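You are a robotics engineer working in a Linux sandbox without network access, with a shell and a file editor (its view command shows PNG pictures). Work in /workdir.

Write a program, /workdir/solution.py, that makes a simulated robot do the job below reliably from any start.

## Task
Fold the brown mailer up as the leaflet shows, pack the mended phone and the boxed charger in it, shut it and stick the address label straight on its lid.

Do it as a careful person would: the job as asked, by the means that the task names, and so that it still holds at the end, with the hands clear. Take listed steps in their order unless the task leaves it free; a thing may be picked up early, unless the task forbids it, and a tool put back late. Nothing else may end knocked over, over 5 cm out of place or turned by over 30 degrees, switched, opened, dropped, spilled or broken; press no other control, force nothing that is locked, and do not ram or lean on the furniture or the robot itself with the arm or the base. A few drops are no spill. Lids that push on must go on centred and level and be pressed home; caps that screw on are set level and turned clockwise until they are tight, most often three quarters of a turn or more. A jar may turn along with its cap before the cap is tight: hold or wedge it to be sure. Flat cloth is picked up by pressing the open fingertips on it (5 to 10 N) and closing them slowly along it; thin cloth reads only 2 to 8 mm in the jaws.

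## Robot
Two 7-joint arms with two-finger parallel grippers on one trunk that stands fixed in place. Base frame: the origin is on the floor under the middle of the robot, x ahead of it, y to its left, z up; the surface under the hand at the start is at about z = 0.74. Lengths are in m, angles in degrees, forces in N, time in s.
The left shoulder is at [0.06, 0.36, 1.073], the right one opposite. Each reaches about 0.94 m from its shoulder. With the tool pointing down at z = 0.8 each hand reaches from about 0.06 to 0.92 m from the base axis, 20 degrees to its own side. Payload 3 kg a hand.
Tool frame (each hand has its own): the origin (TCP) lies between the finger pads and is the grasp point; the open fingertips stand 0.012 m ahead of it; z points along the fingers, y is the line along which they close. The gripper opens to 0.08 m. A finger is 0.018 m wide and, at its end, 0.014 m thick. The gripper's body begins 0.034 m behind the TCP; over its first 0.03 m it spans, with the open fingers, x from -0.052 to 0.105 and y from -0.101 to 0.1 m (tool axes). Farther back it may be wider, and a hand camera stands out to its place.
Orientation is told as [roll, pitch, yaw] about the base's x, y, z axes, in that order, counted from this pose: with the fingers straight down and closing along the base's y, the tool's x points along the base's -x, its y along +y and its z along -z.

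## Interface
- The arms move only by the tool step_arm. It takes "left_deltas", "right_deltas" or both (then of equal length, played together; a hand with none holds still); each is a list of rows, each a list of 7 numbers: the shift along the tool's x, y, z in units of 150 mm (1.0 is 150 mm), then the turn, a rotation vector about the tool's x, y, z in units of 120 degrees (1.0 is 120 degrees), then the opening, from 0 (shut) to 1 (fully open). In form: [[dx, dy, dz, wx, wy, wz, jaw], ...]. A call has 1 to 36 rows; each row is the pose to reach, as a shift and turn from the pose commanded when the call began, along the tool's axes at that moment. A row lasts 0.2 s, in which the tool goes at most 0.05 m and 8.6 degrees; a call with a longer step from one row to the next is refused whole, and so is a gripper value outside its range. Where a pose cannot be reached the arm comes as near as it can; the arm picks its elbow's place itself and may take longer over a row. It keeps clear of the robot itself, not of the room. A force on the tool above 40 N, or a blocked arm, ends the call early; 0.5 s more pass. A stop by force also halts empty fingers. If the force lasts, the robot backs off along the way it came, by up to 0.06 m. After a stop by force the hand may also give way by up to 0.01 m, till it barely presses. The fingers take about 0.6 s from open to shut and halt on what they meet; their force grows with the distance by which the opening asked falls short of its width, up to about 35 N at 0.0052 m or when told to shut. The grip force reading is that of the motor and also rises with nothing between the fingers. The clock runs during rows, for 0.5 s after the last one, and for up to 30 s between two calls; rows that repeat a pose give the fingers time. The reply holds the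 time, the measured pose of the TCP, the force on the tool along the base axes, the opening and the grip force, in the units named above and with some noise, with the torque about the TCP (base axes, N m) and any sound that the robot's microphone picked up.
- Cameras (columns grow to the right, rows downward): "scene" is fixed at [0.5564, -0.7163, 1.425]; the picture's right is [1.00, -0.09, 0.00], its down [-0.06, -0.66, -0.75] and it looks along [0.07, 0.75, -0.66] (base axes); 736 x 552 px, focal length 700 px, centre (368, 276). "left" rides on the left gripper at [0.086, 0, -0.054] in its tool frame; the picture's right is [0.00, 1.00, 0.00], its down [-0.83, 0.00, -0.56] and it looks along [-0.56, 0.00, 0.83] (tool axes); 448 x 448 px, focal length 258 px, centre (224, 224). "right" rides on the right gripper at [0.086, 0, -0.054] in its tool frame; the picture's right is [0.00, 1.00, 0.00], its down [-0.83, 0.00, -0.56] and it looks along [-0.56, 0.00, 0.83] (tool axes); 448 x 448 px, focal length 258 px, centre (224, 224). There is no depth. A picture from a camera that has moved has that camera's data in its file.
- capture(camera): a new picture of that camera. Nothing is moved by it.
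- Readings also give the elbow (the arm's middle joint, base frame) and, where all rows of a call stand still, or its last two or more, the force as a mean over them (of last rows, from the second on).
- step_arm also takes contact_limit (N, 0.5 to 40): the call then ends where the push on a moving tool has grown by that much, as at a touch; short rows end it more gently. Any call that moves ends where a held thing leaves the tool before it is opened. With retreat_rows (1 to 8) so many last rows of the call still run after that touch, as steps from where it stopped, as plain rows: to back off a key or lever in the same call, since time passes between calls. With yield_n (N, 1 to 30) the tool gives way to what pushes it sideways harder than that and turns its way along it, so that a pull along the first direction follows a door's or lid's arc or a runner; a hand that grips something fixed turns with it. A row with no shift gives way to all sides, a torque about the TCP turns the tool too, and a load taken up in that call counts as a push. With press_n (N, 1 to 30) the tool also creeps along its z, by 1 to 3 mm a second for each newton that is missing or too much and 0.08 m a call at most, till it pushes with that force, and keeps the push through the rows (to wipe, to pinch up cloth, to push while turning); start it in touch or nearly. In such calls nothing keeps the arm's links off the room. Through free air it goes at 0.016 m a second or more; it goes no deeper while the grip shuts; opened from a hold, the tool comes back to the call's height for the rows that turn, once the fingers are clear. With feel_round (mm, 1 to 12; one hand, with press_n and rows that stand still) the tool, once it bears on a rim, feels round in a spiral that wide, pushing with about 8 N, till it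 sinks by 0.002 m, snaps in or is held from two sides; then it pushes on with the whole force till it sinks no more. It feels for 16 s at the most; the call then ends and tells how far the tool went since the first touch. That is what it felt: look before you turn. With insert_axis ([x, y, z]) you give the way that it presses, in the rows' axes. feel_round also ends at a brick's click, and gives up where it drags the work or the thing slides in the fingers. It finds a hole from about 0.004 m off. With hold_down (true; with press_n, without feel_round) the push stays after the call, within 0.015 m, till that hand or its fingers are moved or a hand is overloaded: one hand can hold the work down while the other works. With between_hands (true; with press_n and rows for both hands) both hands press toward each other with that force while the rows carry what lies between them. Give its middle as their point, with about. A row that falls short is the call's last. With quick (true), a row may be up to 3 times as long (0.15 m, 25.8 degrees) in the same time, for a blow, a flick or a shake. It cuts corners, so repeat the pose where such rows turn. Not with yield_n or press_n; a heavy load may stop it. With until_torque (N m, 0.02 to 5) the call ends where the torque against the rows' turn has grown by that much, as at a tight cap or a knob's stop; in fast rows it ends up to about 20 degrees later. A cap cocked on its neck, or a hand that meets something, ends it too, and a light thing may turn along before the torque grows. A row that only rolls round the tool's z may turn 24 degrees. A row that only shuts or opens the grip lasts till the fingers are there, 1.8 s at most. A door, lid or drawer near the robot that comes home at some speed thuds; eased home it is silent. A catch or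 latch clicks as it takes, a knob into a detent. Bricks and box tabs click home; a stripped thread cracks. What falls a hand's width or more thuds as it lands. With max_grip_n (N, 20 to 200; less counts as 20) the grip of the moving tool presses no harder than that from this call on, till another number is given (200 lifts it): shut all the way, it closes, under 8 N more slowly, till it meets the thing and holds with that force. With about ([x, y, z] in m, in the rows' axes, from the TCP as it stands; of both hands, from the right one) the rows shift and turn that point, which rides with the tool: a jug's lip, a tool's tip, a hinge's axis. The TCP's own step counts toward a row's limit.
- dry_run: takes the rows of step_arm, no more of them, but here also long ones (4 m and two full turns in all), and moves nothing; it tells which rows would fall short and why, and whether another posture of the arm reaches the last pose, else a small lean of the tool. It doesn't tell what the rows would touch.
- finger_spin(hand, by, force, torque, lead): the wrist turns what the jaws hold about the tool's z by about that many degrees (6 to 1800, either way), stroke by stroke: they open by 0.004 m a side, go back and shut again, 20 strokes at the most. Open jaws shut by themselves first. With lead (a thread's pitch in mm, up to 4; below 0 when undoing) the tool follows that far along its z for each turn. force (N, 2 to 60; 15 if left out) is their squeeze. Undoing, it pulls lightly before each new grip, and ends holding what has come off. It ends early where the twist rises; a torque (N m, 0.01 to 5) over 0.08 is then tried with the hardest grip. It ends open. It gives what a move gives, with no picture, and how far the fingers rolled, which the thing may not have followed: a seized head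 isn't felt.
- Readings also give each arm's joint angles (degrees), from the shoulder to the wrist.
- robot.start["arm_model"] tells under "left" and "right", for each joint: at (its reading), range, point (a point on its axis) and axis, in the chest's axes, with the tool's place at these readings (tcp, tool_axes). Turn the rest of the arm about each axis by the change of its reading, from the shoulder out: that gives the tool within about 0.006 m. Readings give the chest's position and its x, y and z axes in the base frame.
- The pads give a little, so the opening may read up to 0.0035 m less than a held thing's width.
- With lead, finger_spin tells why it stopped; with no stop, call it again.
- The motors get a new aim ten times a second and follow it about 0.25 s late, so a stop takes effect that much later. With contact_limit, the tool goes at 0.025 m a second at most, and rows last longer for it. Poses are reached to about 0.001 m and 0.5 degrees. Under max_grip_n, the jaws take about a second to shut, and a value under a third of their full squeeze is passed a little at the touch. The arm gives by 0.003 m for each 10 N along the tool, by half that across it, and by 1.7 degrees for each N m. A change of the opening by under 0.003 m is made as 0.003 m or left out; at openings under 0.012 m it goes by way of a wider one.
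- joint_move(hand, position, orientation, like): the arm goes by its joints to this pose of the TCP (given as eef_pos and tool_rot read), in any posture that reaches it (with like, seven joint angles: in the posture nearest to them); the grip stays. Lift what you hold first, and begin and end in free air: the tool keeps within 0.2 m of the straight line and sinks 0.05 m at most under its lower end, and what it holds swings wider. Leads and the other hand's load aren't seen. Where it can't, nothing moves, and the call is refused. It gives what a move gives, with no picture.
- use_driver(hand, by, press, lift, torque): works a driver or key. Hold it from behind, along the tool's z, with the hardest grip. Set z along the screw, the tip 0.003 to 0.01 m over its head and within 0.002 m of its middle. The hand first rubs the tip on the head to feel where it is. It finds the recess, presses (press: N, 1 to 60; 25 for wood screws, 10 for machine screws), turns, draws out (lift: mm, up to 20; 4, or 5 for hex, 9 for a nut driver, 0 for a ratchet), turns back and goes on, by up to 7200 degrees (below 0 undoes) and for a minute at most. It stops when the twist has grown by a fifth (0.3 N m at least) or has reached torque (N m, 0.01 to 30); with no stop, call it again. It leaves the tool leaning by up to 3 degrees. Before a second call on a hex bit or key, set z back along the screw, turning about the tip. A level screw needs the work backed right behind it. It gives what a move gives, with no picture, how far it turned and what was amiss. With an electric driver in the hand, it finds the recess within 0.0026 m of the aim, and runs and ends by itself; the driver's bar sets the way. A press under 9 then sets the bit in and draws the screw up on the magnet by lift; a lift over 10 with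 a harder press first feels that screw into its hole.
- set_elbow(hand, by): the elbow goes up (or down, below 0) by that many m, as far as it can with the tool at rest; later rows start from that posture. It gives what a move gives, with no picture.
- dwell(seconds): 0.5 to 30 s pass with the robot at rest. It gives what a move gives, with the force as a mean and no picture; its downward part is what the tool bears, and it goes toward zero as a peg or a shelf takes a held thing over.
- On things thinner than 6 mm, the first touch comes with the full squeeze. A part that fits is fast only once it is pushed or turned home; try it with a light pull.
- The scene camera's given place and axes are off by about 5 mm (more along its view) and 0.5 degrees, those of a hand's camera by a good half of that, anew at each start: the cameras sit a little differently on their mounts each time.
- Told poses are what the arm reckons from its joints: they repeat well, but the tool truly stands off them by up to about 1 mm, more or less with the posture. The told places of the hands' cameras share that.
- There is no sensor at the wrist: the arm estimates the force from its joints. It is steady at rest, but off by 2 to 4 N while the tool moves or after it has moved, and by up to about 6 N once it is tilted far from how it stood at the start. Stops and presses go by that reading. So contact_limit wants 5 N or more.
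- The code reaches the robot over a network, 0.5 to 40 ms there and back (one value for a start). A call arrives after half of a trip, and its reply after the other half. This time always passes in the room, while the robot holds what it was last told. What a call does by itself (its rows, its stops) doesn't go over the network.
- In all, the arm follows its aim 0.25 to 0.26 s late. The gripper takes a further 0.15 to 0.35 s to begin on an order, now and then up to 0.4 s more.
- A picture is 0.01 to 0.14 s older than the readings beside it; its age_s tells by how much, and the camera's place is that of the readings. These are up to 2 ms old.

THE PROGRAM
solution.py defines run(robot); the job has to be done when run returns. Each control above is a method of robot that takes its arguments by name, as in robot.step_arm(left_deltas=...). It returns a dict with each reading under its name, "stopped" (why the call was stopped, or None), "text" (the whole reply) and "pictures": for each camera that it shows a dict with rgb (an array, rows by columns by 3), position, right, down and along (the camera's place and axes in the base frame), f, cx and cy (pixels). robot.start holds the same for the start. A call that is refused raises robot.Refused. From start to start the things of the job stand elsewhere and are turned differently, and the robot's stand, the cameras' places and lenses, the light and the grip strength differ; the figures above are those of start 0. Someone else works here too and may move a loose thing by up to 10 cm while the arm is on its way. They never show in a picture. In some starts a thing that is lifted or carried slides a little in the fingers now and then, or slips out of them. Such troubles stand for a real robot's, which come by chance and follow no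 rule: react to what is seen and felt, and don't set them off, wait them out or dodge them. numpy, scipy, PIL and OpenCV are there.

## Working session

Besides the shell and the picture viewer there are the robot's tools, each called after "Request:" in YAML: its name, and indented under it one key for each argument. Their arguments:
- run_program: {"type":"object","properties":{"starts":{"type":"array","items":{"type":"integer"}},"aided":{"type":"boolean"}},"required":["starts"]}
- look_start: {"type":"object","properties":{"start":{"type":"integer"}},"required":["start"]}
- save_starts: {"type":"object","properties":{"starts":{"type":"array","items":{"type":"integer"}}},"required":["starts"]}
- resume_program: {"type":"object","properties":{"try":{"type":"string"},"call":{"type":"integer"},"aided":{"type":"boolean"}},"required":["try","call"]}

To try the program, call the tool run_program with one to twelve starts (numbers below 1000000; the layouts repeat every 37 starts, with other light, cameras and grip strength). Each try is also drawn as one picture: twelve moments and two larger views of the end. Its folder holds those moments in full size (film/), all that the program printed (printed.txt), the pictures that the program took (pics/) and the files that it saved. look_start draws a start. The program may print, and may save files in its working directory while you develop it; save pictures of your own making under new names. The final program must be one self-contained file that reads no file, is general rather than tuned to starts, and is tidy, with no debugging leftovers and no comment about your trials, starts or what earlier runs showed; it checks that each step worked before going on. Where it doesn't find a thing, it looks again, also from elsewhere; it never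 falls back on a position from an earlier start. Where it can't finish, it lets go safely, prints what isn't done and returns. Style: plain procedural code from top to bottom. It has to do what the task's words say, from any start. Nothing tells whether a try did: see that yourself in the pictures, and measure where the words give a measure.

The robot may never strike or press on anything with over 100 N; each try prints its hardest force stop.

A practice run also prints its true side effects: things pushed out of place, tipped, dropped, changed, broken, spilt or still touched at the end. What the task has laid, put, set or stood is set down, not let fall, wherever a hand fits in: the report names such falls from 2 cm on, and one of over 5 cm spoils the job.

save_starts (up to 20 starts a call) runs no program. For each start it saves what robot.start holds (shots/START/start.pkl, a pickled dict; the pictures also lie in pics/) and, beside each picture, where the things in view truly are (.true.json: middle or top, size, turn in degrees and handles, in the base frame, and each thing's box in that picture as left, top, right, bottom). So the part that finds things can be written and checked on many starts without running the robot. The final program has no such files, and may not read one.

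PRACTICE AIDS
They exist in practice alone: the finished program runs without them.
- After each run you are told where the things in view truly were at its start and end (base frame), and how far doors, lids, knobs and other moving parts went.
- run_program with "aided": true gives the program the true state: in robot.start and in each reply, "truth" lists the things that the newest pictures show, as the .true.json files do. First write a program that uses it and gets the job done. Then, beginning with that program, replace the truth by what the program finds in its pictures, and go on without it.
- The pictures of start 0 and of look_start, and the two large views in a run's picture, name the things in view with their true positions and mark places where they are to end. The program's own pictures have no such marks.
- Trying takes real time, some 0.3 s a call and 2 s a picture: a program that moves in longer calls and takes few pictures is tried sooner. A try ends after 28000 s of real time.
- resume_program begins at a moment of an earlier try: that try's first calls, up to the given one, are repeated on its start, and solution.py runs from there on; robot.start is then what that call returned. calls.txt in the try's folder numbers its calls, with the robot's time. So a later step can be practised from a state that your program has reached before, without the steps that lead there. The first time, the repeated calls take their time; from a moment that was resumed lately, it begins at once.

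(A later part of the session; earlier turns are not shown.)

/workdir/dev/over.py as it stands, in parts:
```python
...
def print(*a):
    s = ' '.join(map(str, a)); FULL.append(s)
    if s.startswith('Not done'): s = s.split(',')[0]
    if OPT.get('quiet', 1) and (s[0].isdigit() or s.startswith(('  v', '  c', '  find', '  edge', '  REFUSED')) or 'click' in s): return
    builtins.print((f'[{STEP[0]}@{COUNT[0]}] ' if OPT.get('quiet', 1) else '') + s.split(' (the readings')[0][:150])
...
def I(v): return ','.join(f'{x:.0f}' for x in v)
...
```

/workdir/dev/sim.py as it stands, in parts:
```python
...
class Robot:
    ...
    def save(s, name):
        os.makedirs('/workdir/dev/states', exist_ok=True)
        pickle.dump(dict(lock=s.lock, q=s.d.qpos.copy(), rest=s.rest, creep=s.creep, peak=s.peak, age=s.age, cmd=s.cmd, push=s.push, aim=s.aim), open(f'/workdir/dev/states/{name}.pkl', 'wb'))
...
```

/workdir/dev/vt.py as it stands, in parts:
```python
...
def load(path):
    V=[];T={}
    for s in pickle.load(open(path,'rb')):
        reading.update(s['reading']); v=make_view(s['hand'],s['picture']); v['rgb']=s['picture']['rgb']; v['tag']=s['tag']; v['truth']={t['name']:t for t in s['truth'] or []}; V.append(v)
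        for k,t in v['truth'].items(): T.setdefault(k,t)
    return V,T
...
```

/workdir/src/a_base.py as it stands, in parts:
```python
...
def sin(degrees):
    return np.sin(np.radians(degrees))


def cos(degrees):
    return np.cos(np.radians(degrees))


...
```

```bash
cd /workdir && cat lg.py pr.sh mk.py; cat dev/over.py
```

```text
#!/usr/bin/env python3
"""lg.py run start from to : calls in the mailer's frame"""
import sys,glob,pickle,numpy as np
d=glob.glob(f'/workdir/runs/{sys.argv[1]}_start{sys.argv[2]}')[0]
S,L,C=pickle.load(open(d+'/log.pkl','rb'))
a,b=int(sys.argv[3]),int(sys.argv[4]); hands=sys.argv[5] if len(sys.argv)>5 else 'lr'
fr=[l['frame'] for l in L if l['n']<=a+12 and l['frame'] is not None][-1]
c,s=np.cos(np.radians(fr[2])),np.sin(np.radians(fr[2])); A=np.array([[c,-s,0],[s,c,0],[0,0,1]]); O=np.array([fr[0],fr[1],740])
I=lambda v:','.join(f'{x:.0f}' for x in v)
print('frame',fr.round(1))
for n,k,r in C:
    if a<=n<=b: print(n,k[:5],f"{r['clock']:.0f}",*[f"{h[0]}[{I((np.array(r[h+'_eef_pos'])*1000-O)@A)}] F[{I(np.array(r[h+'_wrist_force'])@A)}] g{r[h+'_finger_gap']*1000:.0f}" for h in('left','right') if h[0] in hands],(r['stopped'] or '')[:30])
#!/bin/bash
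# pr.sh run start [first step] [last step]: compact log
python3 - "$@" <<'P'
import sys,glob,re
a=sys.argv[1:]; lo=int(a[2]) if len(a)>2 else 0; hi=int(a[3]) if len(a)>3 else 99
for d in sorted(glob.glob(f'/workdir/runs/{a[0]}_start{a[1]}')):
    out=d.split('/')[-1]; on=lo==0
    for l in open(d+'/full.txt').read().split('\n'):
        m=re.match(r'(\d+)@(\d+)',l)
        if m: on=lo<=int(m[1])<=hi; l='|'+m[0]
        if on: out+=' '+re.sub(' +',' ',l.strip().split(' (the readings')[0].replace('REFUSED joint_move','REF').replace(' it found no way there; nothing moved',''))[:120]
    print(out)
P
#!/usr/bin/env python3
"""mk.py final | mk.py "dict(opts)" [run step]: builds solution.py (with the practice overlay unless final)"""
import sys,glob,pickle,base64,zlib,py_compile
s=''.join(open(f).read() for f in sorted(glob.glob('/workdir/src/*.py')))
if sys.argv[1]!='final':
    o=eval(sys.argv[1])
    if len(sys.argv)>2:
        d=glob.glob(f'/workdir/runs/{sys.argv[2]}*')[0]; n,z=pickle.load(open(d+'/log.pkl','rb'))[0][int(sys.argv[3])]
        o.update(first=int(sys.argv[3]),call=n,state=base64.b64encode(zlib.compress(z)).decode()); print('resume',d.split('/')[-1],n)
    s+=f'\n\nOPT = {o!r}\n'+open('/workdir/dev/over.py').read()+''.join(open('/workdir/dev/'+f).read() for f in o.get('extra','').split())
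open('/workdir/solution.py','w').write(s); py_compile.compile('/workdir/solution.py',doraise=True)


# ======== practice overlay
import pickle, base64, zlib, time
np.set_printoptions(precision=1, suppress=True, linewidth=200)
import builtins
FULL = []
def print(*a):
    s = ' '.join(map(str, a)); FULL.append(s)
    if s.startswith('Not done'): s = s.split(',')[0]
    if OPT.get('quiet', 1) and (s[0].isdigit() or s.startswith(('  v', '  c', '  find', '  edge', '  REFUSED')) or 'click' in s): return
    builtins.print((f'[{STEP[0]}@{COUNT[0]}] ' if OPT.get('quiet', 1) else '') + s.split(' (the readings')[0][:150])
TRUTH = {}; LOG = []; CALLS = []; COUNT = [OPT.get('call', 0)]; STEP = [-1]; T0 = time.time()
class Counted:
    def __init__(s, r): s.r = r; s.start = r.start; s.Refused = r.Refused
    def __getattr__(s, k):
        f = getattr(s.r, k)
        def g(**kw):
            COUNT[0] += 1
            try: out = f(**kw)
            except s.Refused as why: print('  REFUSED', k, kw.get('hand'), str(why)[:90]); raise
            for l in out.get('text', '').split('\n'):
                if 'heard' in l or 'out of reach' in l: print('  @%d' % COUNT[0], l[:170])
            if k != 'capture': CALLS.append((COUNT[0], k, {a: b for a, b in out.items() if a not in ('pictures', 'truth')}))
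            if out.get('stopped') and 'as much as was asked' not in out['stopped'] and frame:
                for h in (NAME if 'held thing' not in out['stopped'] else ()):
                    print(f"  STOP@{COUNT[0]} {NAME[h][0]} tcp[{I(local(vec(*out[NAME[h] + '_eef_pos']) * 1000))}] F[{I(vec(*out[NAME[h] + '_wrist_force']) @ frame['axes'])}] q[{I(out[NAME[h] + '_joint angles'])}]")
                if OPT.get('strict') and 'held thing' not in out['stopped']:
                    for c in ('scene', 'left', 'right'): s.capture(camera=c)
            if k == 'capture':
                TRUTH.update({t['name']: t for t in out.get('truth') or []})
                LOG.append(dict(n=COUNT[0], step=STEP[0], cam=kw['camera'], truth=out.get('truth'), frame=frame.get('pose'), bend=dict(bend), locked=set(locked), mount=dict(mount), reading={a: b for a, b in reading.items() if a not in ('pictures', 'truth', 'arm_model', 'text')}))
            return out
        return g
def tname(p): return 'brown mailer ' + {'tuck': 'tuck flap'}.get(p, p) if isinstance(p, str) else f"brown mailer {NAME[p[1]]} {p[0].replace('wing', 'lid wing')}"
def sname(p): return (p[0] + p.split()[-1][:2] if ' ' in p else p[:2]) if isinstance(p, str) else NAME[p[1]][0] + sname(p[0])
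def tpose(n): t = TRUTH.get(n); return None if t is None else vec(t['centre'][0] * 1000, t['centre'][1] * 1000, t['yaw'])
def I(v): return ','.join(f'{x:.0f}' for x in v)
LAST = {}
_measure = measure_mailer
def measure_mailer(views):
    ok = _measure(views); t = tpose('brown mailer'); s = ''
    if t is not None:
        e = frame['pose'] - t; e[2] = wrap(e[2])
        if abs(e).max() > 1.3 or not ok: s += f' ERR{e.round(1)}' + ('' if ok else ' LOST')
        if TRUTH['brown mailer']['tilt'] > 1: s += f" tilt{TRUTH['brown mailer']['tilt']}"
    for p in PANELS:
        a = TRUTH.get(tname(p), {}).get('now')
        if a is None: continue
        if abs(a - bend.get(p, 0)) > 7: s += f' {sname(p)}={a:.0f}({bend.get(p, 0):.0f})'
        elif abs(a - LAST.get(p, 0)) > 4: s += f' {sname(p)}={a:.0f}'
        else: continue
        LAST[p] = a
    if s: print('  ' + ('c' if len(views) == 1 else 'v') + s)
    TRUTH.clear(); return ok
_find = find
def find(views, thing, around, span):
    p = _find(views, thing, around, span); t = tpose({'phone': 'mended phone', 'charger': 'boxed charger', 'label': 'address label', 'mat': 'parts rest'}[thing['name']])
    if p is None: print('  NOT FOUND', thing['name'], t, round(SCORE[0], 2))
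    elif t is not None:
        e = p - t; e[2] = wrap(e[2], 180)
        print('  find', thing['name'][:2], f'{SCORE[0]:.2f}', 'ERR%s' % e if abs(e).max() > (8 if thing is MAT else 2.5) else '')
    return p
def state(tag='', cams=('right', 'left')):
    TRUTH.clear()
    for c in cams: robot.capture(camera=c)
    t = tpose('brown mailer'); A = ' '.join(f"{sname(p)}={TRUTH[tname(p)]['now']:.1f}" for p in PANELS if tname(p) in TRUTH and sname(p) in OPT.get('show', '').split())
    F = ' '.join(f"{NAME[h][0].upper()}[{I(vec(*reading[NAME[h] + '_wrist_force']) @ frame['axes'])}]g{gap(h):.0f}" for h in NAME)
    if 'address label' in TRUTH and STEP[0] > 22: L = TRUTH['address label']; A += f" lab[{I(local(vec(*L['centre']) * 1000))}]{wrap(L['yaw'] - frame['pose'][2]):.0f}/{L['tilt']:.0f}"
    print('  v' if OPT.get('hush') else '   ', tag, A, '' if t is None else f"d={I(local(vec(*t[:2], 740))[:2])},{wrap(t[2] - frame['pose'][2]):.0f} t{TRUTH['brown mailer']['tilt']}", F); TRUTH.clear()
_go = go
def go(hand, *way, **o):
    import inspect as ins
    try: return _go(hand, *way, **o)
    finally:
        fs = [f for f in ins.stack(0)[1:5] if f.function not in ('go', 'jaws')]
        if fs and fs[0].function in OPT.get('trace', '').split(): state(f'{fs[0].function[:7]}:{fs[0].lineno}', OPT.get('cams', ('right', 'left')))
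_search = search; SCORE = [0]
def search(*a):
    r = _search(*a); SCORE[0] = r[1]; return r
_pinch = measure_pinch
def measure_pinch():
    _pinch(); t = TRUTH.get('address label'); p, R = measured(RIGHT); print('  v pinch', pinch, t and (vec(*t['centre']) * 1000 - p) @ R)
_onlid = label_on_lid
def label_on_lid():
    r = _onlid(); print('  v label', r); return r
SAVED = ('aim', 'mount', 'frame', 'bend', 'locked', 'places_of', 'room', 'unsure', 'pinch'); STATES = {}
_achieve = achieve
def achieve(what, step, *a):
    STEP[0] += 1
    if STEP[0] < OPT.get('first', 0) or STEP[0] in OPT.get('skip', ()): return
    if STEP[0] > OPT.get('last', 99): raise Trouble('end')
    if STEP[0] == OPT.get('first', 0) and 'state' in OPT:
        z = pickle.loads(zlib.decompress(base64.b64decode(OPT['state'])))
        for k in SAVED: globals()[k].clear(); globals()[k].update(z.get(k, ()))
        reading.update(z['reading']); LAST.update(bend)
    STATES[STEP[0]] = COUNT[0], pickle.dumps({**{k: globals()[k] for k in SAVED}, 'reading': {a: b for a, b in reading.items() if a not in ('pictures', 'truth', 'arm_model')}})
    print(f'{STEP[0]}@{COUNT[0]} {what}')
    try: _achieve(what, step, *a)
    finally:
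        pickle.dump((STATES, LOG, CALLS), open('log.pkl', 'wb'))
    if step is survey: print('  edge', room['edge'], 'goal', room['goal'], 'err', wrap(frame['pose'] - tpose('brown mailer')) if 'brown mailer' in TRUTH else '')
_withdraw = withdraw; FAILS = [0]
def withdraw():
    FAILS[0] += 1
    if FAILS[0] >= OPT.get('strict', 99):
        print('   T', ' '.join(f"{sname(p)}={t['now']:.0f}" for t in sum([robot.capture(camera=c).get('truth') or [] for c in ('scene',)], []) for p in PANELS if tname(p) == t['name'] and abs(t['now']) > 2))
        for c in ('left', 'right'): robot.capture(camera=c)
        raise Trouble('strict')
    _withdraw()
_run = run
def run(r):
    try: _run(Counted(r))
    finally: print(f'real {time.time() - T0:.0f} s'); open('full.txt', 'w').write('\n'.join(FULL))
```

```bash
cd /workdir && ./lg.py 068 13 290 316; ./lg.py 068 15 296 318; ./pr.sh 068 13 12 12; ./pr.sh 068 15 12 12
```

```text
frame [507.9 -16.1 270.4]
290 joint 517 l[-122,1,17] F[-3,1,22] g72 r[50,-54,160] F[-1,2,0] g80 
291 step_ 519 l[-122,1,17] F[-4,1,22] g72 r[51,-54,49] F[0,-1,1] g40 
292 step_ 521 l[-122,1,17] F[-3,1,23] g72 r[51,-54,50] F[1,-3,1] g3 
293 step_ 522 l[-122,1,17] F[-3,1,23] g72 r[52,-53,50] F[0,0,0] g40 
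294 step_ 523 l[-122,1,17] F[-2,4,19] g72 r[52,-53,100] F[-0,0,0] g40 
295 step_ 524 l[-122,1,17] F[-4,0,23] g72 r[51,-53,160] F[0,1,0] g40 
296 joint 526 l[-122,1,17] F[-3,3,23] g72 r[138,-13,291] F[1,0,0] g40 
297 step_ 527 l[-122,1,17] F[-2,3,23] g72 r[138,-13,293] F[2,0,1] g80 
298 step_ 528 l[-123,-0,153] F[2,2,1] g72 r[137,-13,292] F[0,0,1] g80 
299 joint 532 l[-135,59,160] F[-2,2,1] g72 r[138,-13,292] F[1,0,0] g80 
300 step_ 534 l[-135,59,88] F[1,1,1] g80 r[138,-13,292] F[1,0,0] g80 
301 step_ 538 l[-134,59,74] F[-1,-0,1] g80 r[138,-13,292] F[1,0,0] g80 stopped in row 21 (left hand):
302 step_ 542 l[-134,13,61] F[-1,1,15] g80 r[138,-13,292] F[1,0,0] g80 
303 step_ 544 l[-134,13,60] F[0,1,17] g80 r[138,-13,292] F[1,0,0] g80 
305 joint 546 l[-134,13,60] F[0,1,18] g80 r[134,-13,160] F[0,-0,2] g80 
306 step_ 548 l[-134,13,60] F[-0,1,18] g80 r[135,-12,95] F[-0,0,-0] g80 
307 step_ 551 l[-134,13,60] F[-1,-1,21] g80 r[66,-12,78] F[4,-1,0] g80 
308 step_ 554 l[-134,13,59] F[-1,2,18] g80 r[77,-12,55] F[-7,1,14] g30 
309 step_ 556 l[-135,13,60] F[-0,-0,9] g80 r[77,-12,54] F[-8,1,10] g29 
310 step_ 558 l[-134,15,60] F[0,-4,9] g80 r[78,-11,53] F[-6,2,8] g29 
311 step_ 560 l[-134,15,60] F[0,-5,9] g80 r[78,-11,52] F[-6,2,8] g29 
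312 step_ 562 l[-135,16,60] F[2,-3,10] g80 r[77,-11,52] F[-16,3,25] g26 
313 step_ 565 l[-135,17,61] F[-1,-1,9] g80 r[79,-10,54] F[2,1,1] g22 
314 step_ 566 l[-135,18,61] F[-2,-2,4] g80 r[80,-10,50] F[2,-1,2] g18 stopped in row 1 (right hand):
frame [492.7  70.8 265.6]
296 step_ 536 l[-121,-1,17] F[-3,-4,22] g72 r[53,-54,50] F[-1,-1,1] g3 
297 step_ 538 l[-121,-1,17] F[-3,-4,21] g72 r[53,-54,50] F[-0,1,1] g40 
298 step_ 539 l[-121,-1,17] F[-3,-4,21] g72 r[53,-55,100] F[-1,1,0] g40 
299 step_ 540 l[-121,-1,17] F[-3,-4,22] g72 r[53,-55,160] F[-0,1,-1] g40 
300 joint 542 l[-121,-0,17] F[-3,-4,22] g72 r[143,-2,292] F[-1,2,-1] g40 
301 step_ 543 l[-121,-0,17] F[-3,-4,22] g72 r[142,-2,292] F[-1,2,-1] g80 
302 step_ 545 l[-122,-1,152] F[0,0,0] g72 r[141,-2,292] F[-1,2,-1] g80 
303 joint 548 l[-134,59,159] F[1,-1,1] g72 r[141,-2,292] F[-3,1,-1] g80 
304 step_ 550 l[-134,59,90] F[-1,-1,1] g80 r[142,-2,292] F[-2,1,-0] g80 
305 step_ 555 l[-134,59,74] F[0,0,1] g80 r[142,-2,292] F[-3,1,-0] g80 stopped in row 22 (left hand):
306 step_ 559 l[-133,14,59] F[1,3,16] g80 r[142,-2,292] F[-3,1,0] g80 
307 step_ 560 l[-133,14,59] F[-1,1,17] g80 r[142,-2,292] F[-2,1,0] g80 
309 joint 562 l[-133,14,59] F[-1,1,19] g80 r[136,-13,160] F[-1,1,1] g80 
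310 step_ 564 l[-133,14,59] F[-1,2,19] g80 r[135,-12,95] F[-0,1,2] g80 
311 step_ 568 l[-133,14,59] F[-2,1,18] g80 r[68,-12,79] F[7,1,-0] g80 
312 step_ 571 l[-133,14,59] F[-0,2,18] g80 r[80,-12,51] F[-2,1,2] g27 
313 step_ 572 l[-134,13,60] F[0,1,9] g80 r[80,-12,51] F[-2,-0,1] g27 
314 step_ 575 l[-133,15,60] F[-1,-4,8] g80 r[80,-12,50] F[-2,2,-1] g27 
315 step_ 577 l[-133,17,60] F[-0,-5,9] g80 r[80,-12,50] F[-2,2,-1] g27 
316 step_ 580 l[-133,17,60] F[1,-2,10] g80 r[85,-12,42] F[-5,1,6] g10 
317 step_ 582 l[-133,18,60] F[1,-3,9] g80 r[86,-11,43] F[-2,2,-2] g13 
318 step_ 583 l[-133,18,60] F[1,-2,9] g80 r[86,-11,36] F[-1,2,6] g12 
068_start13 |12@284 c ERR[ 3.7 1.2 -0.1] c fwa=89 bwa=93 STOP@314 l tcp[-133,17,61] F[-2,-2,4] q[-41,53,64,135,-114,48,106] STOP@314 r tcp[82,-10,50] F[2,-1,2] q[-41,63,68,128,-79,56,78] Could not lock the right side: stopped in row 1 (right hand): the force on the tool passed its limit at 43 N v ERR[ 1.9 -0.9 -0.2] bwa=89(48) rfea=89 rwto=4(24) riwa=91(70) rwi=4 c ERR[ 2.2 1.1 -0.3] bwa=48 c ERR[ 2.1 2.4 -0.5] bwa=93 @370 heard: click v ERR[ 2. -0.6 -0.2] rowa=90 rwto=88
068_start15 |12@288 c ERR[ 0.9 2.2 -0.6] c ERR[ 1.6 2.3 -1.1] fwa=88 bwa=93 STOP@328 l tcp[-132,17,60] F[-1,-1,4] q[-54,48,63,140,-120,38,99] STOP@328 r tcp[88,-10,30] F[-0,1,3] q[-24,60,61,121,-76,52,90] Could not lock the right side: stopped in row 1 (right hand): the force on the tool passed its limit at 40 N v bwa=88(50) lbea=84(93) rfea=89 rwto=34(21) riwa=79(95) c ERR[0.6 1.9 0.2] bwa=50 lbea=84(93) c ERR[ 1.2 2.8 -0. ] bwa=93 @376 heard: click v ERR[-0.2 1.8 -0.1] lbea=88 rowa=90 rwto=88 riwa=91
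```

```bash
cd /workdir && ls runs/068_start13/pics | sed -n '1,400p' | tr '\n' ' ' | fold -w 200 | head -30; cat mont.py; python3 - <<'P'
import pickle
for st in (13,15,17,23):
    S,L,C=pickle.load(open(f'/workdir/runs/068_start{st}/log.pkl','rb'))
    stops=[n for n,k,r in C if r.get('stopped') and 'passed its limit' in r['stopped']]
    print(st,stops)
    for n in stops:
        for l in L:
            if n<l['n']<=n+3:
                print('  ',l['n'],l['cam'],{t['name'].replace('brown mailer ',''):round(t['now']) for t in l['truth'] if 'now' in t and abs(t['now'])>2})
P
```

```text
000_left.json 000_left.png 000_right.json 000_right.png 000_scene.json 000_scene.png 004_left.json 004_left.png 005_right.json 005_right.png 007_left.json 007_left.png 010_left.json 010_left.png 012_r
ight.json 012_right.png 015_right.json 015_right.png 018_left.json 018_left.png 019_right.json 019_right.png 023_left.json 023_left.png 024_right.json 024_right.png 029_left.json 029_left.png 046_left
.json 046_left.png 064_left.json 064_left.png 065_right.json 065_right.png 069_left.json 069_left.png 070_right.json 070_right.png 074_left.json 074_left.png 075_right.json 075_right.png 081_left.json
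 081_left.png 104_left.json 104_left.png 105_right.json 105_right.png 119_left.json 119_left.png 120_right.json 120_right.png 126_right.json 126_right.png 148_left.json 148_left.png 149_right.json 149
_right.png 154_right.json 154_right.png 171_left.json 171_left.png 172_right.json 172_right.png 178_right.json 178_right.png 190_left.json 190_left.png 191_right.json 191_right.png 197_right.json 197_
right.png 212_left.json 212_left.png 213_right.json 213_right.png 218_left.json 218_left.png 234_left.json 234_left.png 235_right.json 235_right.png 240_right.json 240_right.png 257_right.json 257_rig
ht.png 267_left.json 267_left.png 268_right.json 268_right.png 273_right.json 273_right.png 297_left.json 297_left.png 298_right.json 298_right.png 303_right.json 303_right.png 323_left.json 323_left.
png 324_right.json 324_right.png 330_right.json 330_right.png 346_right.json 346_right.png 357_scene.json 357_scene.png 358_left.json 358_left.png 359_right.json 359_right.png 370_left.json 370_left.p
ng 371_right.json 371_right.png 376_right.json 376_right.png 392_right.json 392_right.png 423_left.json 423_left.png 424_right.json 424_right.png 429_left.json 429_left.png 451_left.json 451_left.png 
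452_right.json 452_right.png 457_left.json 457_left.png 476_left.json 476_left.png 477_right.json 477_right.png 482_left.json 482_left.png 509_left.json 509_left.png 510_right.json 510_right.png 515_l
eft.json 515_left.png 535_left.json 535_left.png 536_right.json 536_right.png 541_right.json 541_right.png 561_left.json 561_left.png 562_right.json 562_right.png 567_right.json 567_right.png 582_left
.json 582_left.png 583_right.json 583_right.png 587_left.json 587_left.png 593_right.json 593_right.png 602_left.json 602_left.png 606_left.json 606_left.png 607_right.json 607_right.png 611_left.json
 611_left.png 618_right.json 618_right.png 627_left.json 627_left.png 631_left.json 631_left.png 632_right.json 632_right.png 637_right.json 637_right.png 652_left.json 652_left.png 653_right.json 653
_right.png 658_right.json 658_right.png 672_left.json 672_left.png 673_right.json 673_right.png 675_right.json 675_right.png 686_left.json 686_left.png 689_left.json 689_left.png 704_left.json 704_lef
t.png 705_right.json 705_right.png 706_left.json 706_left.png 707_right.json 707_right.png 731_left.json 731_left.png 732_right.json 732_right.png 733_left.json 733_left.png 734_right.json 734_right.p
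ng import sys
from PIL import Image
def mont(files,out,cols,scale=1.0):
    ims=[Image.open(f).convert('RGB') for f in files]
    ims=[i.resize((int(i.width*scale),int(i.height*scale)),Image.LANCZOS) for i in ims]
    w=max(i.width for i in ims);h=max(i.height for i in ims)
    rows=(len(ims)+cols-1)//cols
    M=Image.new('RGB',(w*cols,h*rows))
    for k,i in enumerate(ims): M.paste(i,((k%cols)*w,(k//cols)*h))
    M.save(out)
if __name__=='__main__':
    mont(sys.argv[4:],sys.argv[1],int(sys.argv[2]),float(sys.argv[3]))
13 [314]
   315 scene {'right inner wall': 139, 'right wall top': 15, 'right outer wall': 90, 'right front ear': 90, 'right back ear': 90, 'left back ear': 88, 'left front ear': 94}
   316 left {'right inner wall': 139, 'right wall top': 16, 'right outer wall': 90, 'right front ear': 90, 'left back ear': 88, 'left front ear': 94, 'right lid wing': 4}
   317 right {'right inner wall': 139, 'right wall top': 16, 'right outer wall': 90, 'right front ear': 90, 'left back ear': 88, 'left front ear': 94, 'front wall': 89, 'back wall': 89}
15 [328, 612]
   329 scene {'right outer wall': 90, 'right inner wall': 110, 'right front ear': 90, 'right wall top': 71, 'right back ear': 90, 'left back ear': 89, 'left front ear': 94}
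   330 left {'right outer wall': 90, 'right inner wall': 110, 'right front ear': 90, 'right wall top': 71, 'left back ear': 89, 'left front ear': 94, 'front wall': 88}
   331 right {'right outer wall': 90, 'right inner wall': 110, 'right front ear': 90, 'right wall top': 71, 'left back ear': 89, 'left front ear': 94, 'front wall': 88, 'back wall': 88}
   613 scene {'left wall top': 87, 'left lid wing': 96, 'left outer wall': 90, 'left inner wall': 92, 'tuck flap': 125, 'left front ear': 90, 'lid': 61, 'right lid wing': 95, 'right wall top': 84, 'front wall': 90, 'right inner wall': 95}
   614 left {'left wall top': 87, 'left lid wing': 96, 'left outer wall': 90, 'left inner wall': 92, 'tuck flap': 125, 'left front ear': 90, 'lid': 61, 'right lid wing': 95, 'right wall top': 84, 'front wall': 90, 'right outer wall': 90}
   615 right {'left wall top': 87, 'left lid wing': 96, 'left outer wall': 90, 'left inner wall': 92, 'tuck flap': 125, 'left front ear': 90, 'lid': 61, 'right lid wing': 95, 'right wall top': 84, 'front wall': 90, 'right front ear': 89, 'right inner wall': 95}
17 [326]
   327 scene {'right inner wall': 142, 'right outer wall': 90, 'right front ear': 89, 'right back ear': 89, 'left back ear': 87, 'left front ear': 94}
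   328 left {'right inner wall': 142, 'right outer wall': 90, 'right front ear': 89, 'left back ear': 87, 'left front ear': 94, 'right lid wing': 15}
   329 right {'right inner wall': 142, 'right outer wall': 90, 'right front ear': 89, 'left back ear': 87, 'left front ear': 94, 'front wall': 89, 'back wall': 90}
23 [352]
   353 scene {'right outer wall': 90, 'right inner wall': 110, 'right front ear': 90, 'right wall top': 71, 'right back ear': 90, 'left back ear': 90, 'left front ear': 94}
   354 left {'right outer wall': 90, 'right inner wall': 110, 'right front ear': 90, 'right wall top': 71, 'left back ear': 90, 'left front ear': 94, 'front wall': 88}
   355 right {'right outer wall': 90, 'right inner wall': 110, 'right front ear': 90, 'right wall top': 71, 'left back ear': 90, 'left front ear': 94, 'front wall': 88, 'back wall': 88}
```

```bash
cd /workdir && python3 - <<'P'
from PIL import Image
a=Image.open('runs/068_start13/pics/359_right.png').convert('RGB')
b=Image.open('runs/068_start13/pics/357_scene.png').convert('RGB')
print(a.size,b.size)
M=Image.new('RGB',(448+736,552)); M.paste(a,(0,0)); M.paste(b,(448,0)); M.save('view/a.png')
P
python3 - <<'P'
import pickle,glob,numpy as np
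# forces at end of first arc in roll_side, all runs
for d in sorted(glob.glob('/workdir/runs/06[678]_start*')):
    try: S,L,C=pickle.load(open(d+'/log.pkl','rb'))
    except: continue
    if 12 not in S: continue
    n0=S[12][0]; n1=S[13][0] if 13 in S else 10**6
    ls=[l for l in L if n0<l['n']<n1 and l['frame'] is not None]
    fr=ls[0]['frame']; c,s=np.cos(np.radians(fr[2])),np.sin(np.radians(fr[2])); A=np.array([[c,-s,0],[s,c,0],[0,0,1]]); O=np.array([fr[0],fr[1],740])
    t=[t for t in ls[0]['truth'] if t['name']=='brown mailer']
    e=((fr[:2]-np.array(t[0]['centre'][:2])*1000)@A[:2,:2]).round(1) if t else None
    ang={t['name'].replace('brown mailer right ',''):round(t['now']) for t in ls[0]['truth'] if t['name'] in('brown mailer right wall top','brown mailer right inner wall','brown mailer right outer wall')}
    k=ls[0]['n']; I=lambda v:','.join(f'{x:.0f}' for x in v)
    out=[]
    for n,kk,r in C:
        if n in(k+4,k+7,k+8):
            out.append(f"[{I((np.array(r['right_eef_pos'])*1000-O)@A)}]F[{I(np.array(r['right_wrist_force'])@A)}]g{r['right_finger_gap']*1000:.0f}")
    print(d.split('/')[-1],e,list(ang.values()),*out, 'STOP' if any(r.get('stopped') and 'passed its limit' in r['stopped'] for n,kk,r in C if n0<n<n1) else '')
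P
```

```text
(448, 448) (736, 552)
066_start1 [ 0.1 -0.5] [] [51,-55,50]F[-1,1,1]g40 [122,-49,292]F[1,1,-2]g40 [122,-48,292]F[1,-0,-1]g80 
066_start11 [ 0.9 -0.3] [] [52,-54,50]F[1,0,-1]g40 [139,-12,292]F[0,-1,-2]g40 [138,-13,292]F[0,-1,-2]g80 
066_start19 [-2.2  1.5] [92] [53,-54,50]F[-1,1,0]g40 [131,-33,292]F[0,1,-1]g40 [131,-35,292]F[0,1,0]g80 
066_start25 [-0.2 -0.4] [] [51,-54,49]F[-1,-1,-0]g40 [139,-11,292]F[-0,-1,-0]g40 [139,-11,292]F[-0,-2,-0]g80 
066_start33 [1.2 0.4] [] [52,-54,50]F[3,0,-1]g40 [139,-14,292]F[2,-2,-1]g40 [138,-15,292]F[2,-1,-1]g80 
066_start34 [ 0.2 -0. ] [] [52,-54,50]F[1,1,1]g40 [139,-15,292]F[1,1,0]g40 [138,-16,291]F[0,1,1]g80 
066_start5 [ 0.6 -0.9] [] [52,-53,49]F[-1,-1,0]g40 [139,-12,292]F[-3,-0,-2]g40 [138,-13,292]F[-2,-1,-2]g80 
066_start6 [ 0.4 -0.9] [] [51,-54,49]F[-1,-0,-1]g40 [144,12,292]F[0,1,0]g40 [143,12,292]F[-0,1,0]g80 
066_start7 [-1.1 -0.9] [] [51,-54,50]F[0,-0,-1]g40 [135,-24,292]F[-1,0,-1]g40 [136,-23,292]F[-1,-0,-0]g80 
067_start0 [0.5 0.1] [] [52,-54,50]F[0,-0,1]g40 [137,-15,292]F[0,-1,-0]g40 [138,-15,291]F[0,0,1]g80 
067_start1 [-0.2 -0.7] [] [53,-53,49]F[1,1,1]g40 [123,-49,292]F[0,1,0]g40 [123,-49,292]F[2,0,1]g80 
067_start10 [-0.1  0. ] [] [52,-53,50]F[-3,1,-4]g40 [135,-25,292]F[-4,-1,-2]g40 [135,-24,292]F[-4,-1,-2]g80 
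067_start12 [0.6 0.6] [] [52,-54,49]F[-2,1,1]g40 [140,-9,292]F[-0,2,1]g40 [141,-7,292]F[-1,2,1]g80 
067_start16 [1.1 1.2] [] [52,-54,50]F[1,-1,0]g40 [137,-16,291]F[1,-0,0]g40 [138,-16,292]F[0,-1,-0]g80 
067_start19 [-0.9  1.1] [] [51,-55,50]F[-1,2,0]g40 [132,-31,292]F[-0,0,0]g40 [133,-31,292]F[-1,1,1]g80 
067_start2 [ 0.5 -0.3] [] [52,-53,50]F[-1,1,-0]g40 [139,-13,292]F[-1,-1,-1]g40 [138,-13,292]F[-0,-1,-1]g80 
067_start3 [2.5 0.8] [] [52,-54,50]F[-1,-1,0]g40 [139,-12,292]F[-1,0,1]g40 [139,-10,292]F[-1,-0,1]g80 
067_start34 [ 0.6 -0.3] [] [52,-54,51]F[1,2,1]g40 [139,-11,292]F[0,2,2]g40 [140,-12,291]F[1,1,1]g80 
067_start8 [2.5 2. ] [] [51,-53,50]F[0,-0,1]g40 [138,-13,292]F[1,-1,0]g40 [139,-12,292]F[1,-1,1]g80 
067_start9 [-1.  -0.8] [] [51,-53,50]F[-1,2,1]g40 [137,-18,292]F[0,1,0]g40 [137,-19,292]F[-0,2,1]g80 
068_start13 [1.1 2.9] [] [52,-53,50]F[0,0,0]g40 [138,-13,291]F[1,0,0]g40 [138,-13,293]F[2,0,1]g80 STOP
068_start14 [-0.6 -0.2] [] [52,-54,49]F[-0,-1,2]g40 [138,-13,292]F[-0,-2,-0]g40 [140,-12,292]F[-0,-2,0]g80 
068_start15 [0.5 0.5] [] [51,-54,50]F[-0,1,1]g40 [141,-2,292]F[-1,2,-1]g40 [140,-2,292]F[-1,2,-1]g80 STOP
068_start17 [-0.4  0.7] [] [51,-52,50]F[-3,-2,-0]g40 [138,-12,292]F[-1,-3,0]g40 [138,-12,292]F[-2,-1,-0]g80 STOP
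068_start18 [-0.6  0.5] [] [52,-54,50]F[-1,-1,1]g40 [139,-14,292]F[0,0,-2]g40 [138,-12,292]F[0,-0,-1]g80 
068_start19 [-0.9  0.8] [] [52,-54,50]F[-0,0,1]g40 [131,-33,292]F[-1,1,-2]g40 [130,-33,292]F[-1,1,-1]g80 
068_start20 [0.  0.9] [] [51,-54,50]F[-1,2,-1]g40 [140,-10,292]F[-1,1,-0]g40 [139,-9,292]F[-0,1,-1]g80 
068_start21 [-1.1 -2.1] [] [51,-53,50]F[-0,0,-1]g40 [139,-12,293]F[-1,-0,-0]g40 [138,-12,291]F[-0,-1,-0]g80 
068_start23 [0.4 0.3] [] [52,-53,50]F[0,-1,1]g40 [139,-15,292]F[-0,0,-0]g40 [137,-15,292]F[-0,-0,0]g80 STOP
068_start24 [-0.1  1.2] [] [51,-53,50]F[-1,-0,-0]g40 [138,-15,292]F[-0,0,-1]g40 [138,-14,292]F[1,-0,-0]g80 
068_start26 [-0.5  1. ] [] [51,-53,50]F[1,1,-0]g40 [138,-12,293]F[-0,-1,0]g40 [138,-13,291]F[2,-2,0]g80 
068_start4 [-0.1  1.9] [] [52,-54,50]F[-1,0,-2]g40 [141,-3,292]F[-1,1,-3]g40 [140,-4,292]F[-0,0,-3]g80 
```

View /workdir/view/a.png

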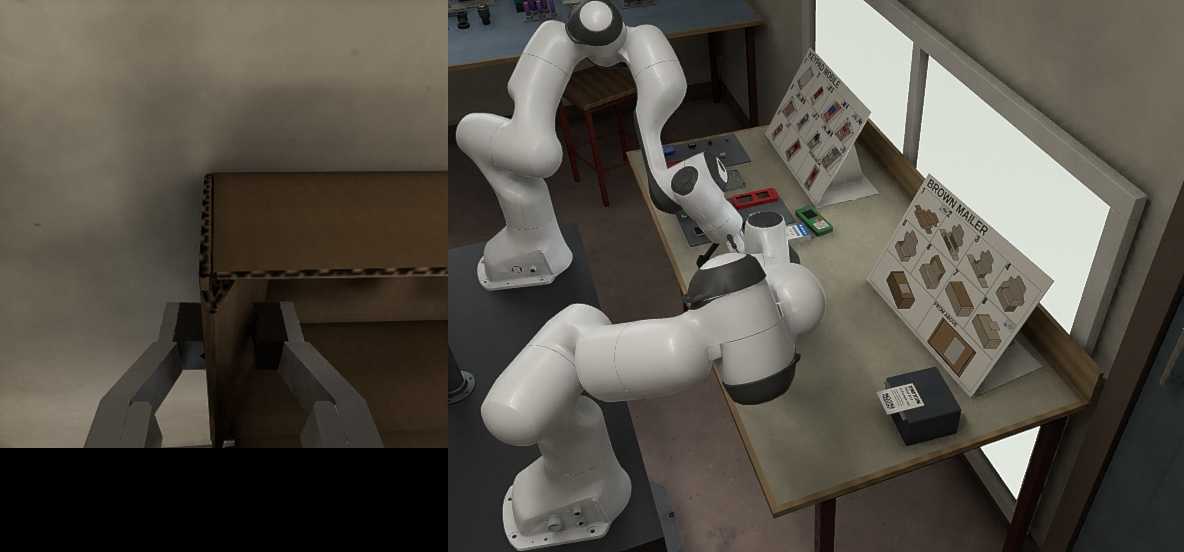

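```bash
cd /workdir && cat > dev/t_lock.py <<'P'
import pickle,glob,sys,numpy as np
for d in sorted(glob.glob(f'/workdir/runs/{sys.argv[1]}_start*')):
    try: S,L,C=pickle.load(open(d+'/log.pkl','rb'))
    except: continue
    if 12 not in S: continue
    n0=S[12][0]; n1=S[13][0] if 13 in S else 10**6
    ls=[l for l in L if n0<l['n']<n1 and l['frame'] is not None]
    if len(ls)<3: continue
    l=ls[1]; fr=ls[2]['frame']; c,s=np.cos(np.radians(fr[2])),np.sin(np.radians(fr[2])); A=np.array([[c,-s,0],[s,c,0],[0,0,1]])
    t=[t for t in l['truth'] if t['name']=='brown mailer']
    O=np.r_[np.array(t[0]['centre'][:2])*1000,740]
    e=((fr[:2]-O[:2])@A[:2,:2]).round(0)
    T={t['name'].replace('brown mailer ',''):round(t['now']) for t in l['truth'] if 'now' in t}
    k=l['n']; I=lambda v:','.join(f'{x:.0f}' for x in v)
    out=[]
    for n,kk,r in C:
        if n in(k+4,k+8):
            out.append(f"[{I((np.array(r['right_eef_pos'])*1000-O)@A)}]F[{I(np.array(r['right_wrist_force'])@A)}]g{r['right_finger_gap']*1000:.0f}")
    click=[n-k for n,kk,r in C if k<n<n1 and 'click' in r['text']]
    print(d.split('/')[-1].replace('_start','/'),I(e),[T.get(p) for p in('front wall','back wall','lid','right lid wing','right outer wall','right wall top','right inner wall')],*out,click, 'STOP' if any(r.get('stopped') and 'passed its limit' in r['stopped'] for n,kk,r in C if n0<n<n1) else '')
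P
python3 dev/t_lock.py '06[678]'
```

```text
066/1 -1,-1 [87, 93, -1, None, None, None, None] [82,-13,49]F[-1,1,2]g25 [84,-13,43]F[-5,2,10]g12 [21] 
066/11 0,0 [88, 93, 0, None, None, None, None] [82,-11,49]F[1,0,0]g28 [86,-11,42]F[-3,-1,4]g12 [21] 
066/19 -2,1 [89, 93, 0, 0, None, None, None] [77,-11,53]F[-6,2,10]g28 [79,-10,50]F[-13,1,26]g22 [24] 
066/25 -2,0 [88, 93, 0, None, None, None, None] [81,-12,50]F[-2,-1,2]g28 [84,-12,44]F[-0,-1,1]g12 [21] 
066/33 1,0 [87, 93, 0, None, None, None, None] [82,-11,50]F[-1,0,3]g27 [86,-11,42]F[-2,-1,6]g11 [18] 
066/34 0,-0 [87, 93, 0, 0, None, None, None] [82,-12,50]F[0,0,3]g25 [85,-12,43]F[-5,1,9]g14 [19] 
066/5 1,-0 [88, 93, 0, None, None, None, None] [83,-12,50]F[-1,-0,0]g25 [87,-13,44]F[1,1,-0]g13 [20] 
066/6 -1,-1 [87, 93, 0, None, None, None, None] [81,-13,50]F[-2,1,-0]g28 [85,-13,42]F[-6,4,5]g12 [21] 
066/7 -2,-1 [88, 93, 0, 0, None, None, None] [81,-14,50]F[-1,-0,0]g27 [84,-13,43]F[-4,1,6]g12 [22] 
067/0 -1,0 [88, 93, 0, 0, None, None, None] [80,-12,50]F[-1,0,1]g27 [85,-11,42]F[-3,0,6]g11 [19] 
067/1 -1,-1 [88, 93, 0, None, None, None, None] [81,-13,49]F[-1,1,3]g26 [85,-13,41]F[-3,-2,7]g14 [21] 
067/10 -1,0 [88, 93, 0, 0, None, None, None] [80,-11,50]F[-5,1,-1]g27 [84,-11,43]F[-7,2,6]g13 [21] 
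067/12 -0,1 [88, 93, 0, None, None, None, None] [81,-11,49]F[-0,-1,2]g25 [86,-11,42]F[-5,0,7]g12 [19] 
067/16 -0,1 [88, 93, 0, 0, None, None, None] [81,-12,50]F[-0,-1,2]g28 [86,-11,42]F[-3,-1,6]g13 [21] 
067/19 -2,1 [88, 93, 0, 1, None, None, None] [78,-11,54]F[-3,-0,12]g28 [77,-10,51]F[-17,-2,28]g22 [13] 
067/2 -0,-0 [87, 93, 0, 0, None, None, None] [82,-12,49]F[-3,1,-0]g26 [85,-13,43]F[-8,-2,7]g13 [21] 
067/3 0,1 [88, 93, 0, 0, None, None, None] [82,-11,50]F[-1,0,2]g26 [87,-10,42]F[-2,1,6]g12 [21] 
067/34 1,-0 [87, 93, 0, 0, None, None, None] [83,-12,50]F[-3,2,3]g25 [85,-12,44]F[-6,0,9]g14 [21] 
067/8 -0,2 [89, 93, 0, 0, None, None, None] [81,-10,50]F[-0,-1,1]g27 [85,-9,43]F[1,-1,1]g11 [13] 
067/9 -1,0 [88, 93, 0, None, None, None, None] [80,-12,50]F[-1,1,-1]g28 [84,-11,43]F[-7,-0,6]g14 [29] 
068/13 -1,2 [89, 93, 0, 0, None, None, None] [78,-10,55]F[-7,1,14]g30 [78,-9,52]F[-16,3,25]g26 [66] STOP
068/14 -1,-0 [87, 93, 0, 0, None, None, None] [80,-12,50]F[0,-1,3]g25 [85,-12,42]F[-4,-1,7]g11 [22] 
068/15 -2,1 [88, 93, 0, None, None, None, None] [79,-11,51]F[-2,1,2]g27 [85,-10,42]F[-5,1,6]g10 [68] STOP
068/17 -2,1 [89, 93, 0, 0, None, None, None] [77,-11,54]F[-9,1,10]g30 [78,-10,53]F[-1,1,2]g24 [66] STOP
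068/18 -1,0 [88, 93, 0, 0, None, None, None] [81,-13,49]F[-1,-1,3]g26 [86,-12,40]F[-2,-0,6]g12 [21] 
068/19 -1,1 [88, 93, 0, 1, None, None, None] [81,-10,50]F[-2,-1,5]g26 [87,-11,42]F[0,1,1]g12 [18] 
068/20 -1,-0 [88, 93, 0, 0, None, None, None] [81,-12,50]F[-2,2,-0]g27 [85,-12,42]F[-6,-0,6]g13 [21] 
068/21 -2,-2 [88, 93, 0, 0, None, None, None] [81,-13,50]F[-0,-1,-0]g28 [83,-13,44]F[-7,0,7]g13 [21] 
068/23 -3,-1 [88, 93, 0, None, None, None, None] [80,-13,49]F[-1,1,2]g27 [84,-13,41]F[-1,-1,6]g11 [70] STOP
068/24 -2,0 [89, 93, 0, 0, None, None, None] [80,-12,50]F[-1,-0,2]g26 [84,-11,43]F[-4,0,8]g11 [21] 
068/26 -2,1 [88, 93, 0, 0, None, None, None] [79,-11,50]F[0,-0,3]g27 [84,-11,42]F[1,2,6]g12 [19] 
068/4 -1,2 [88, 93, 0, 0, None, None, None] [81,-10,50]F[-2,2,-2]g26 [85,-10,43]F[-0,0,-2]g13 [17] 
```

```bash
cd /workdir && cat > dev/t_ang.py <<'P'
import pickle,glob,sys,numpy as np
step=int(sys.argv[2]); names=sys.argv[3].split(',')
for d in sorted(glob.glob(f'/workdir/runs/{sys.argv[1]}_start*')):
    try: S,L,C=pickle.load(open(d+'/log.pkl','rb'))
    except: continue
    if step+1 not in S: continue
    T={}
    for l in L:
        if S[step][0]<l['n']<=S[step+1][0]: T.update({t['name'].replace('brown mailer ',''):round(t['now']) for t in l['truth'] if 'now' in t})
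    print(d.split('/')[-1].replace('_start','/'),*[T.get(n) for n in names],end=' | ')
P
python3 dev/t_ang.py '06[678]' 10 'right wall top,right inner wall'; echo; echo; python3 dev/t_ang.py '06[678]' 11 'right outer wall,right wall top,right inner wall'; echo; echo;  python3 dev/t_ang.py '06[678]' 13 'left wall top,left inner wall'; echo
```

```text
066/1 None 92 | 066/11 12 92 | 066/19 12 92 | 066/25 12 92 | 066/33 12 92 | 066/34 12 92 | 066/5 12 93 | 066/6 12 92 | 066/7 12 92 | 067/0 12 92 | 067/1 None 92 | 067/10 12 93 | 067/12 12 93 | 067/16 12 93 | 067/19 12 92 | 067/2 12 92 | 067/3 12 92 | 067/34 12 93 | 067/8 12 93 | 067/9 12 92 | 068/13 12 92 | 068/14 12 93 | 068/15 12 93 | 068/17 12 92 | 068/18 12 92 | 068/19 12 92 | 068/20 12 92 | 068/21 12 92 | 068/23 12 93 | 068/24 12 92 | 068/26 12 93 | 068/4 12 93 | 

066/1 47 12 92 | 066/11 46 9 92 | 066/19 47 12 92 | 066/25 48 12 92 | 066/33 47 9 92 | 066/34 47 9 92 | 066/5 47 12 92 | 066/6 47 10 93 | 066/7 48 12 92 | 067/0 47 12 92 | 067/1 47 10 93 | 067/10 48 12 92 | 067/12 46 9 92 | 067/16 47 10 92 | 067/19 48 12 92 | 067/2 47 12 92 | 067/3 46 9 92 | 067/34 47 12 92 | 067/8 46 10 92 | 067/9 47 12 92 | 068/13 47 12 91 | 068/14 47 12 92 | 068/15 47 12 92 | 068/17 48 12 90 | 068/18 47 10 92 | 068/19 47 12 92 | 068/20 47 12 92 | 068/21 48 12 90 | 068/23 47 12 92 | 068/24 47 12 92 | 068/26 47 12 92 | 068/4 48 12 92 | 

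066/1 None 92 | 066/11 None 92 | 066/19 None 91 | 066/25 None 92 | 066/33 None 92 | 066/34 None 92 | 066/5 12 92 | 066/6 None 92 | 066/7 None 92 | 067/0 None 92 | 067/1 None 92 | 067/10 None 92 | 067/12 None 92 | 067/16 None 92 | 067/19 None 92 | 067/2 None 92 | 067/3 None 92 | 067/34 None 92 | 067/8 None 92 | 067/9 None 92 | 068/13 None 92 | 068/14 None 92 | 068/15 12 92 | 068/17 None 92 | 068/18 None 92 | 068/19 None 92 | 068/20 None 92 | 068/21 None 92 | 068/23 None 92 | 068/24 None 92 | 068/26 12 92 | 068/4 None 92 | 
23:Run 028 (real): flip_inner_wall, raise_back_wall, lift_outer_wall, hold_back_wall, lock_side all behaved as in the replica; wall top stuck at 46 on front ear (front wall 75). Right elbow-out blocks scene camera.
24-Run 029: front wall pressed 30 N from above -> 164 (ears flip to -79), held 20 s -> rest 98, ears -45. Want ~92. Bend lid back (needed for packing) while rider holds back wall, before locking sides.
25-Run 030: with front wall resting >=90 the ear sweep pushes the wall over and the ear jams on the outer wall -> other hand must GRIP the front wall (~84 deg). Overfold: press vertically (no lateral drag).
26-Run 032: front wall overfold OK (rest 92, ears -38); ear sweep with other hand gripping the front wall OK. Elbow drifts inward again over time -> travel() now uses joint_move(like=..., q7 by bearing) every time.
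--
--
37:Run 050 (048@538): lid SHUT and holds at 89.7 by friction (no click). @589 shut, @595 end. Box tips/slides up to 13 mm in guide_wings_in -> re-measure. Wall tops ride up to 83 afterwards.
38-Run 052 (050@595): label pinch (tilt 55, bite 14) + peel OK; label = rigid strips, sticks straight out of the jaws.
39-Run 053: label laid OK (dev/label.py), finger frees easily; lid stops at 91.5; WIPING drags the box -> dab instead. Label landed 4 mm too far (+Y). ALL STEPS FEASIBLE. Next: vision, planner, checks.
40-ctx7 (19:05): building full program. Survey pictures first (dev/survey.py).
--
50:Run 061: hand-over with 10 N at 45 deg -> box slides on the table (mu ~.4): needs 18 N and 54 deg. Lock: ear's corner self-locks under wall top if wall <85. press_n overshoots ~50% of its step on hard contact -> ramp.
51-ctx11 (22:30): label picked at tilt 30 (reachable everywhere), laid at tilt 55
52-Run 065: first whole jobs (28, 22)
53-Run 066 (10 starts): 6 OK. Fail: 19 (rise after peel meets body), 1 (box tipped on its back in/after bend_lid_back), 34 (40 N stops in kink pin; tuck out of reach at x=665), 16 (first ear out of reach)
```

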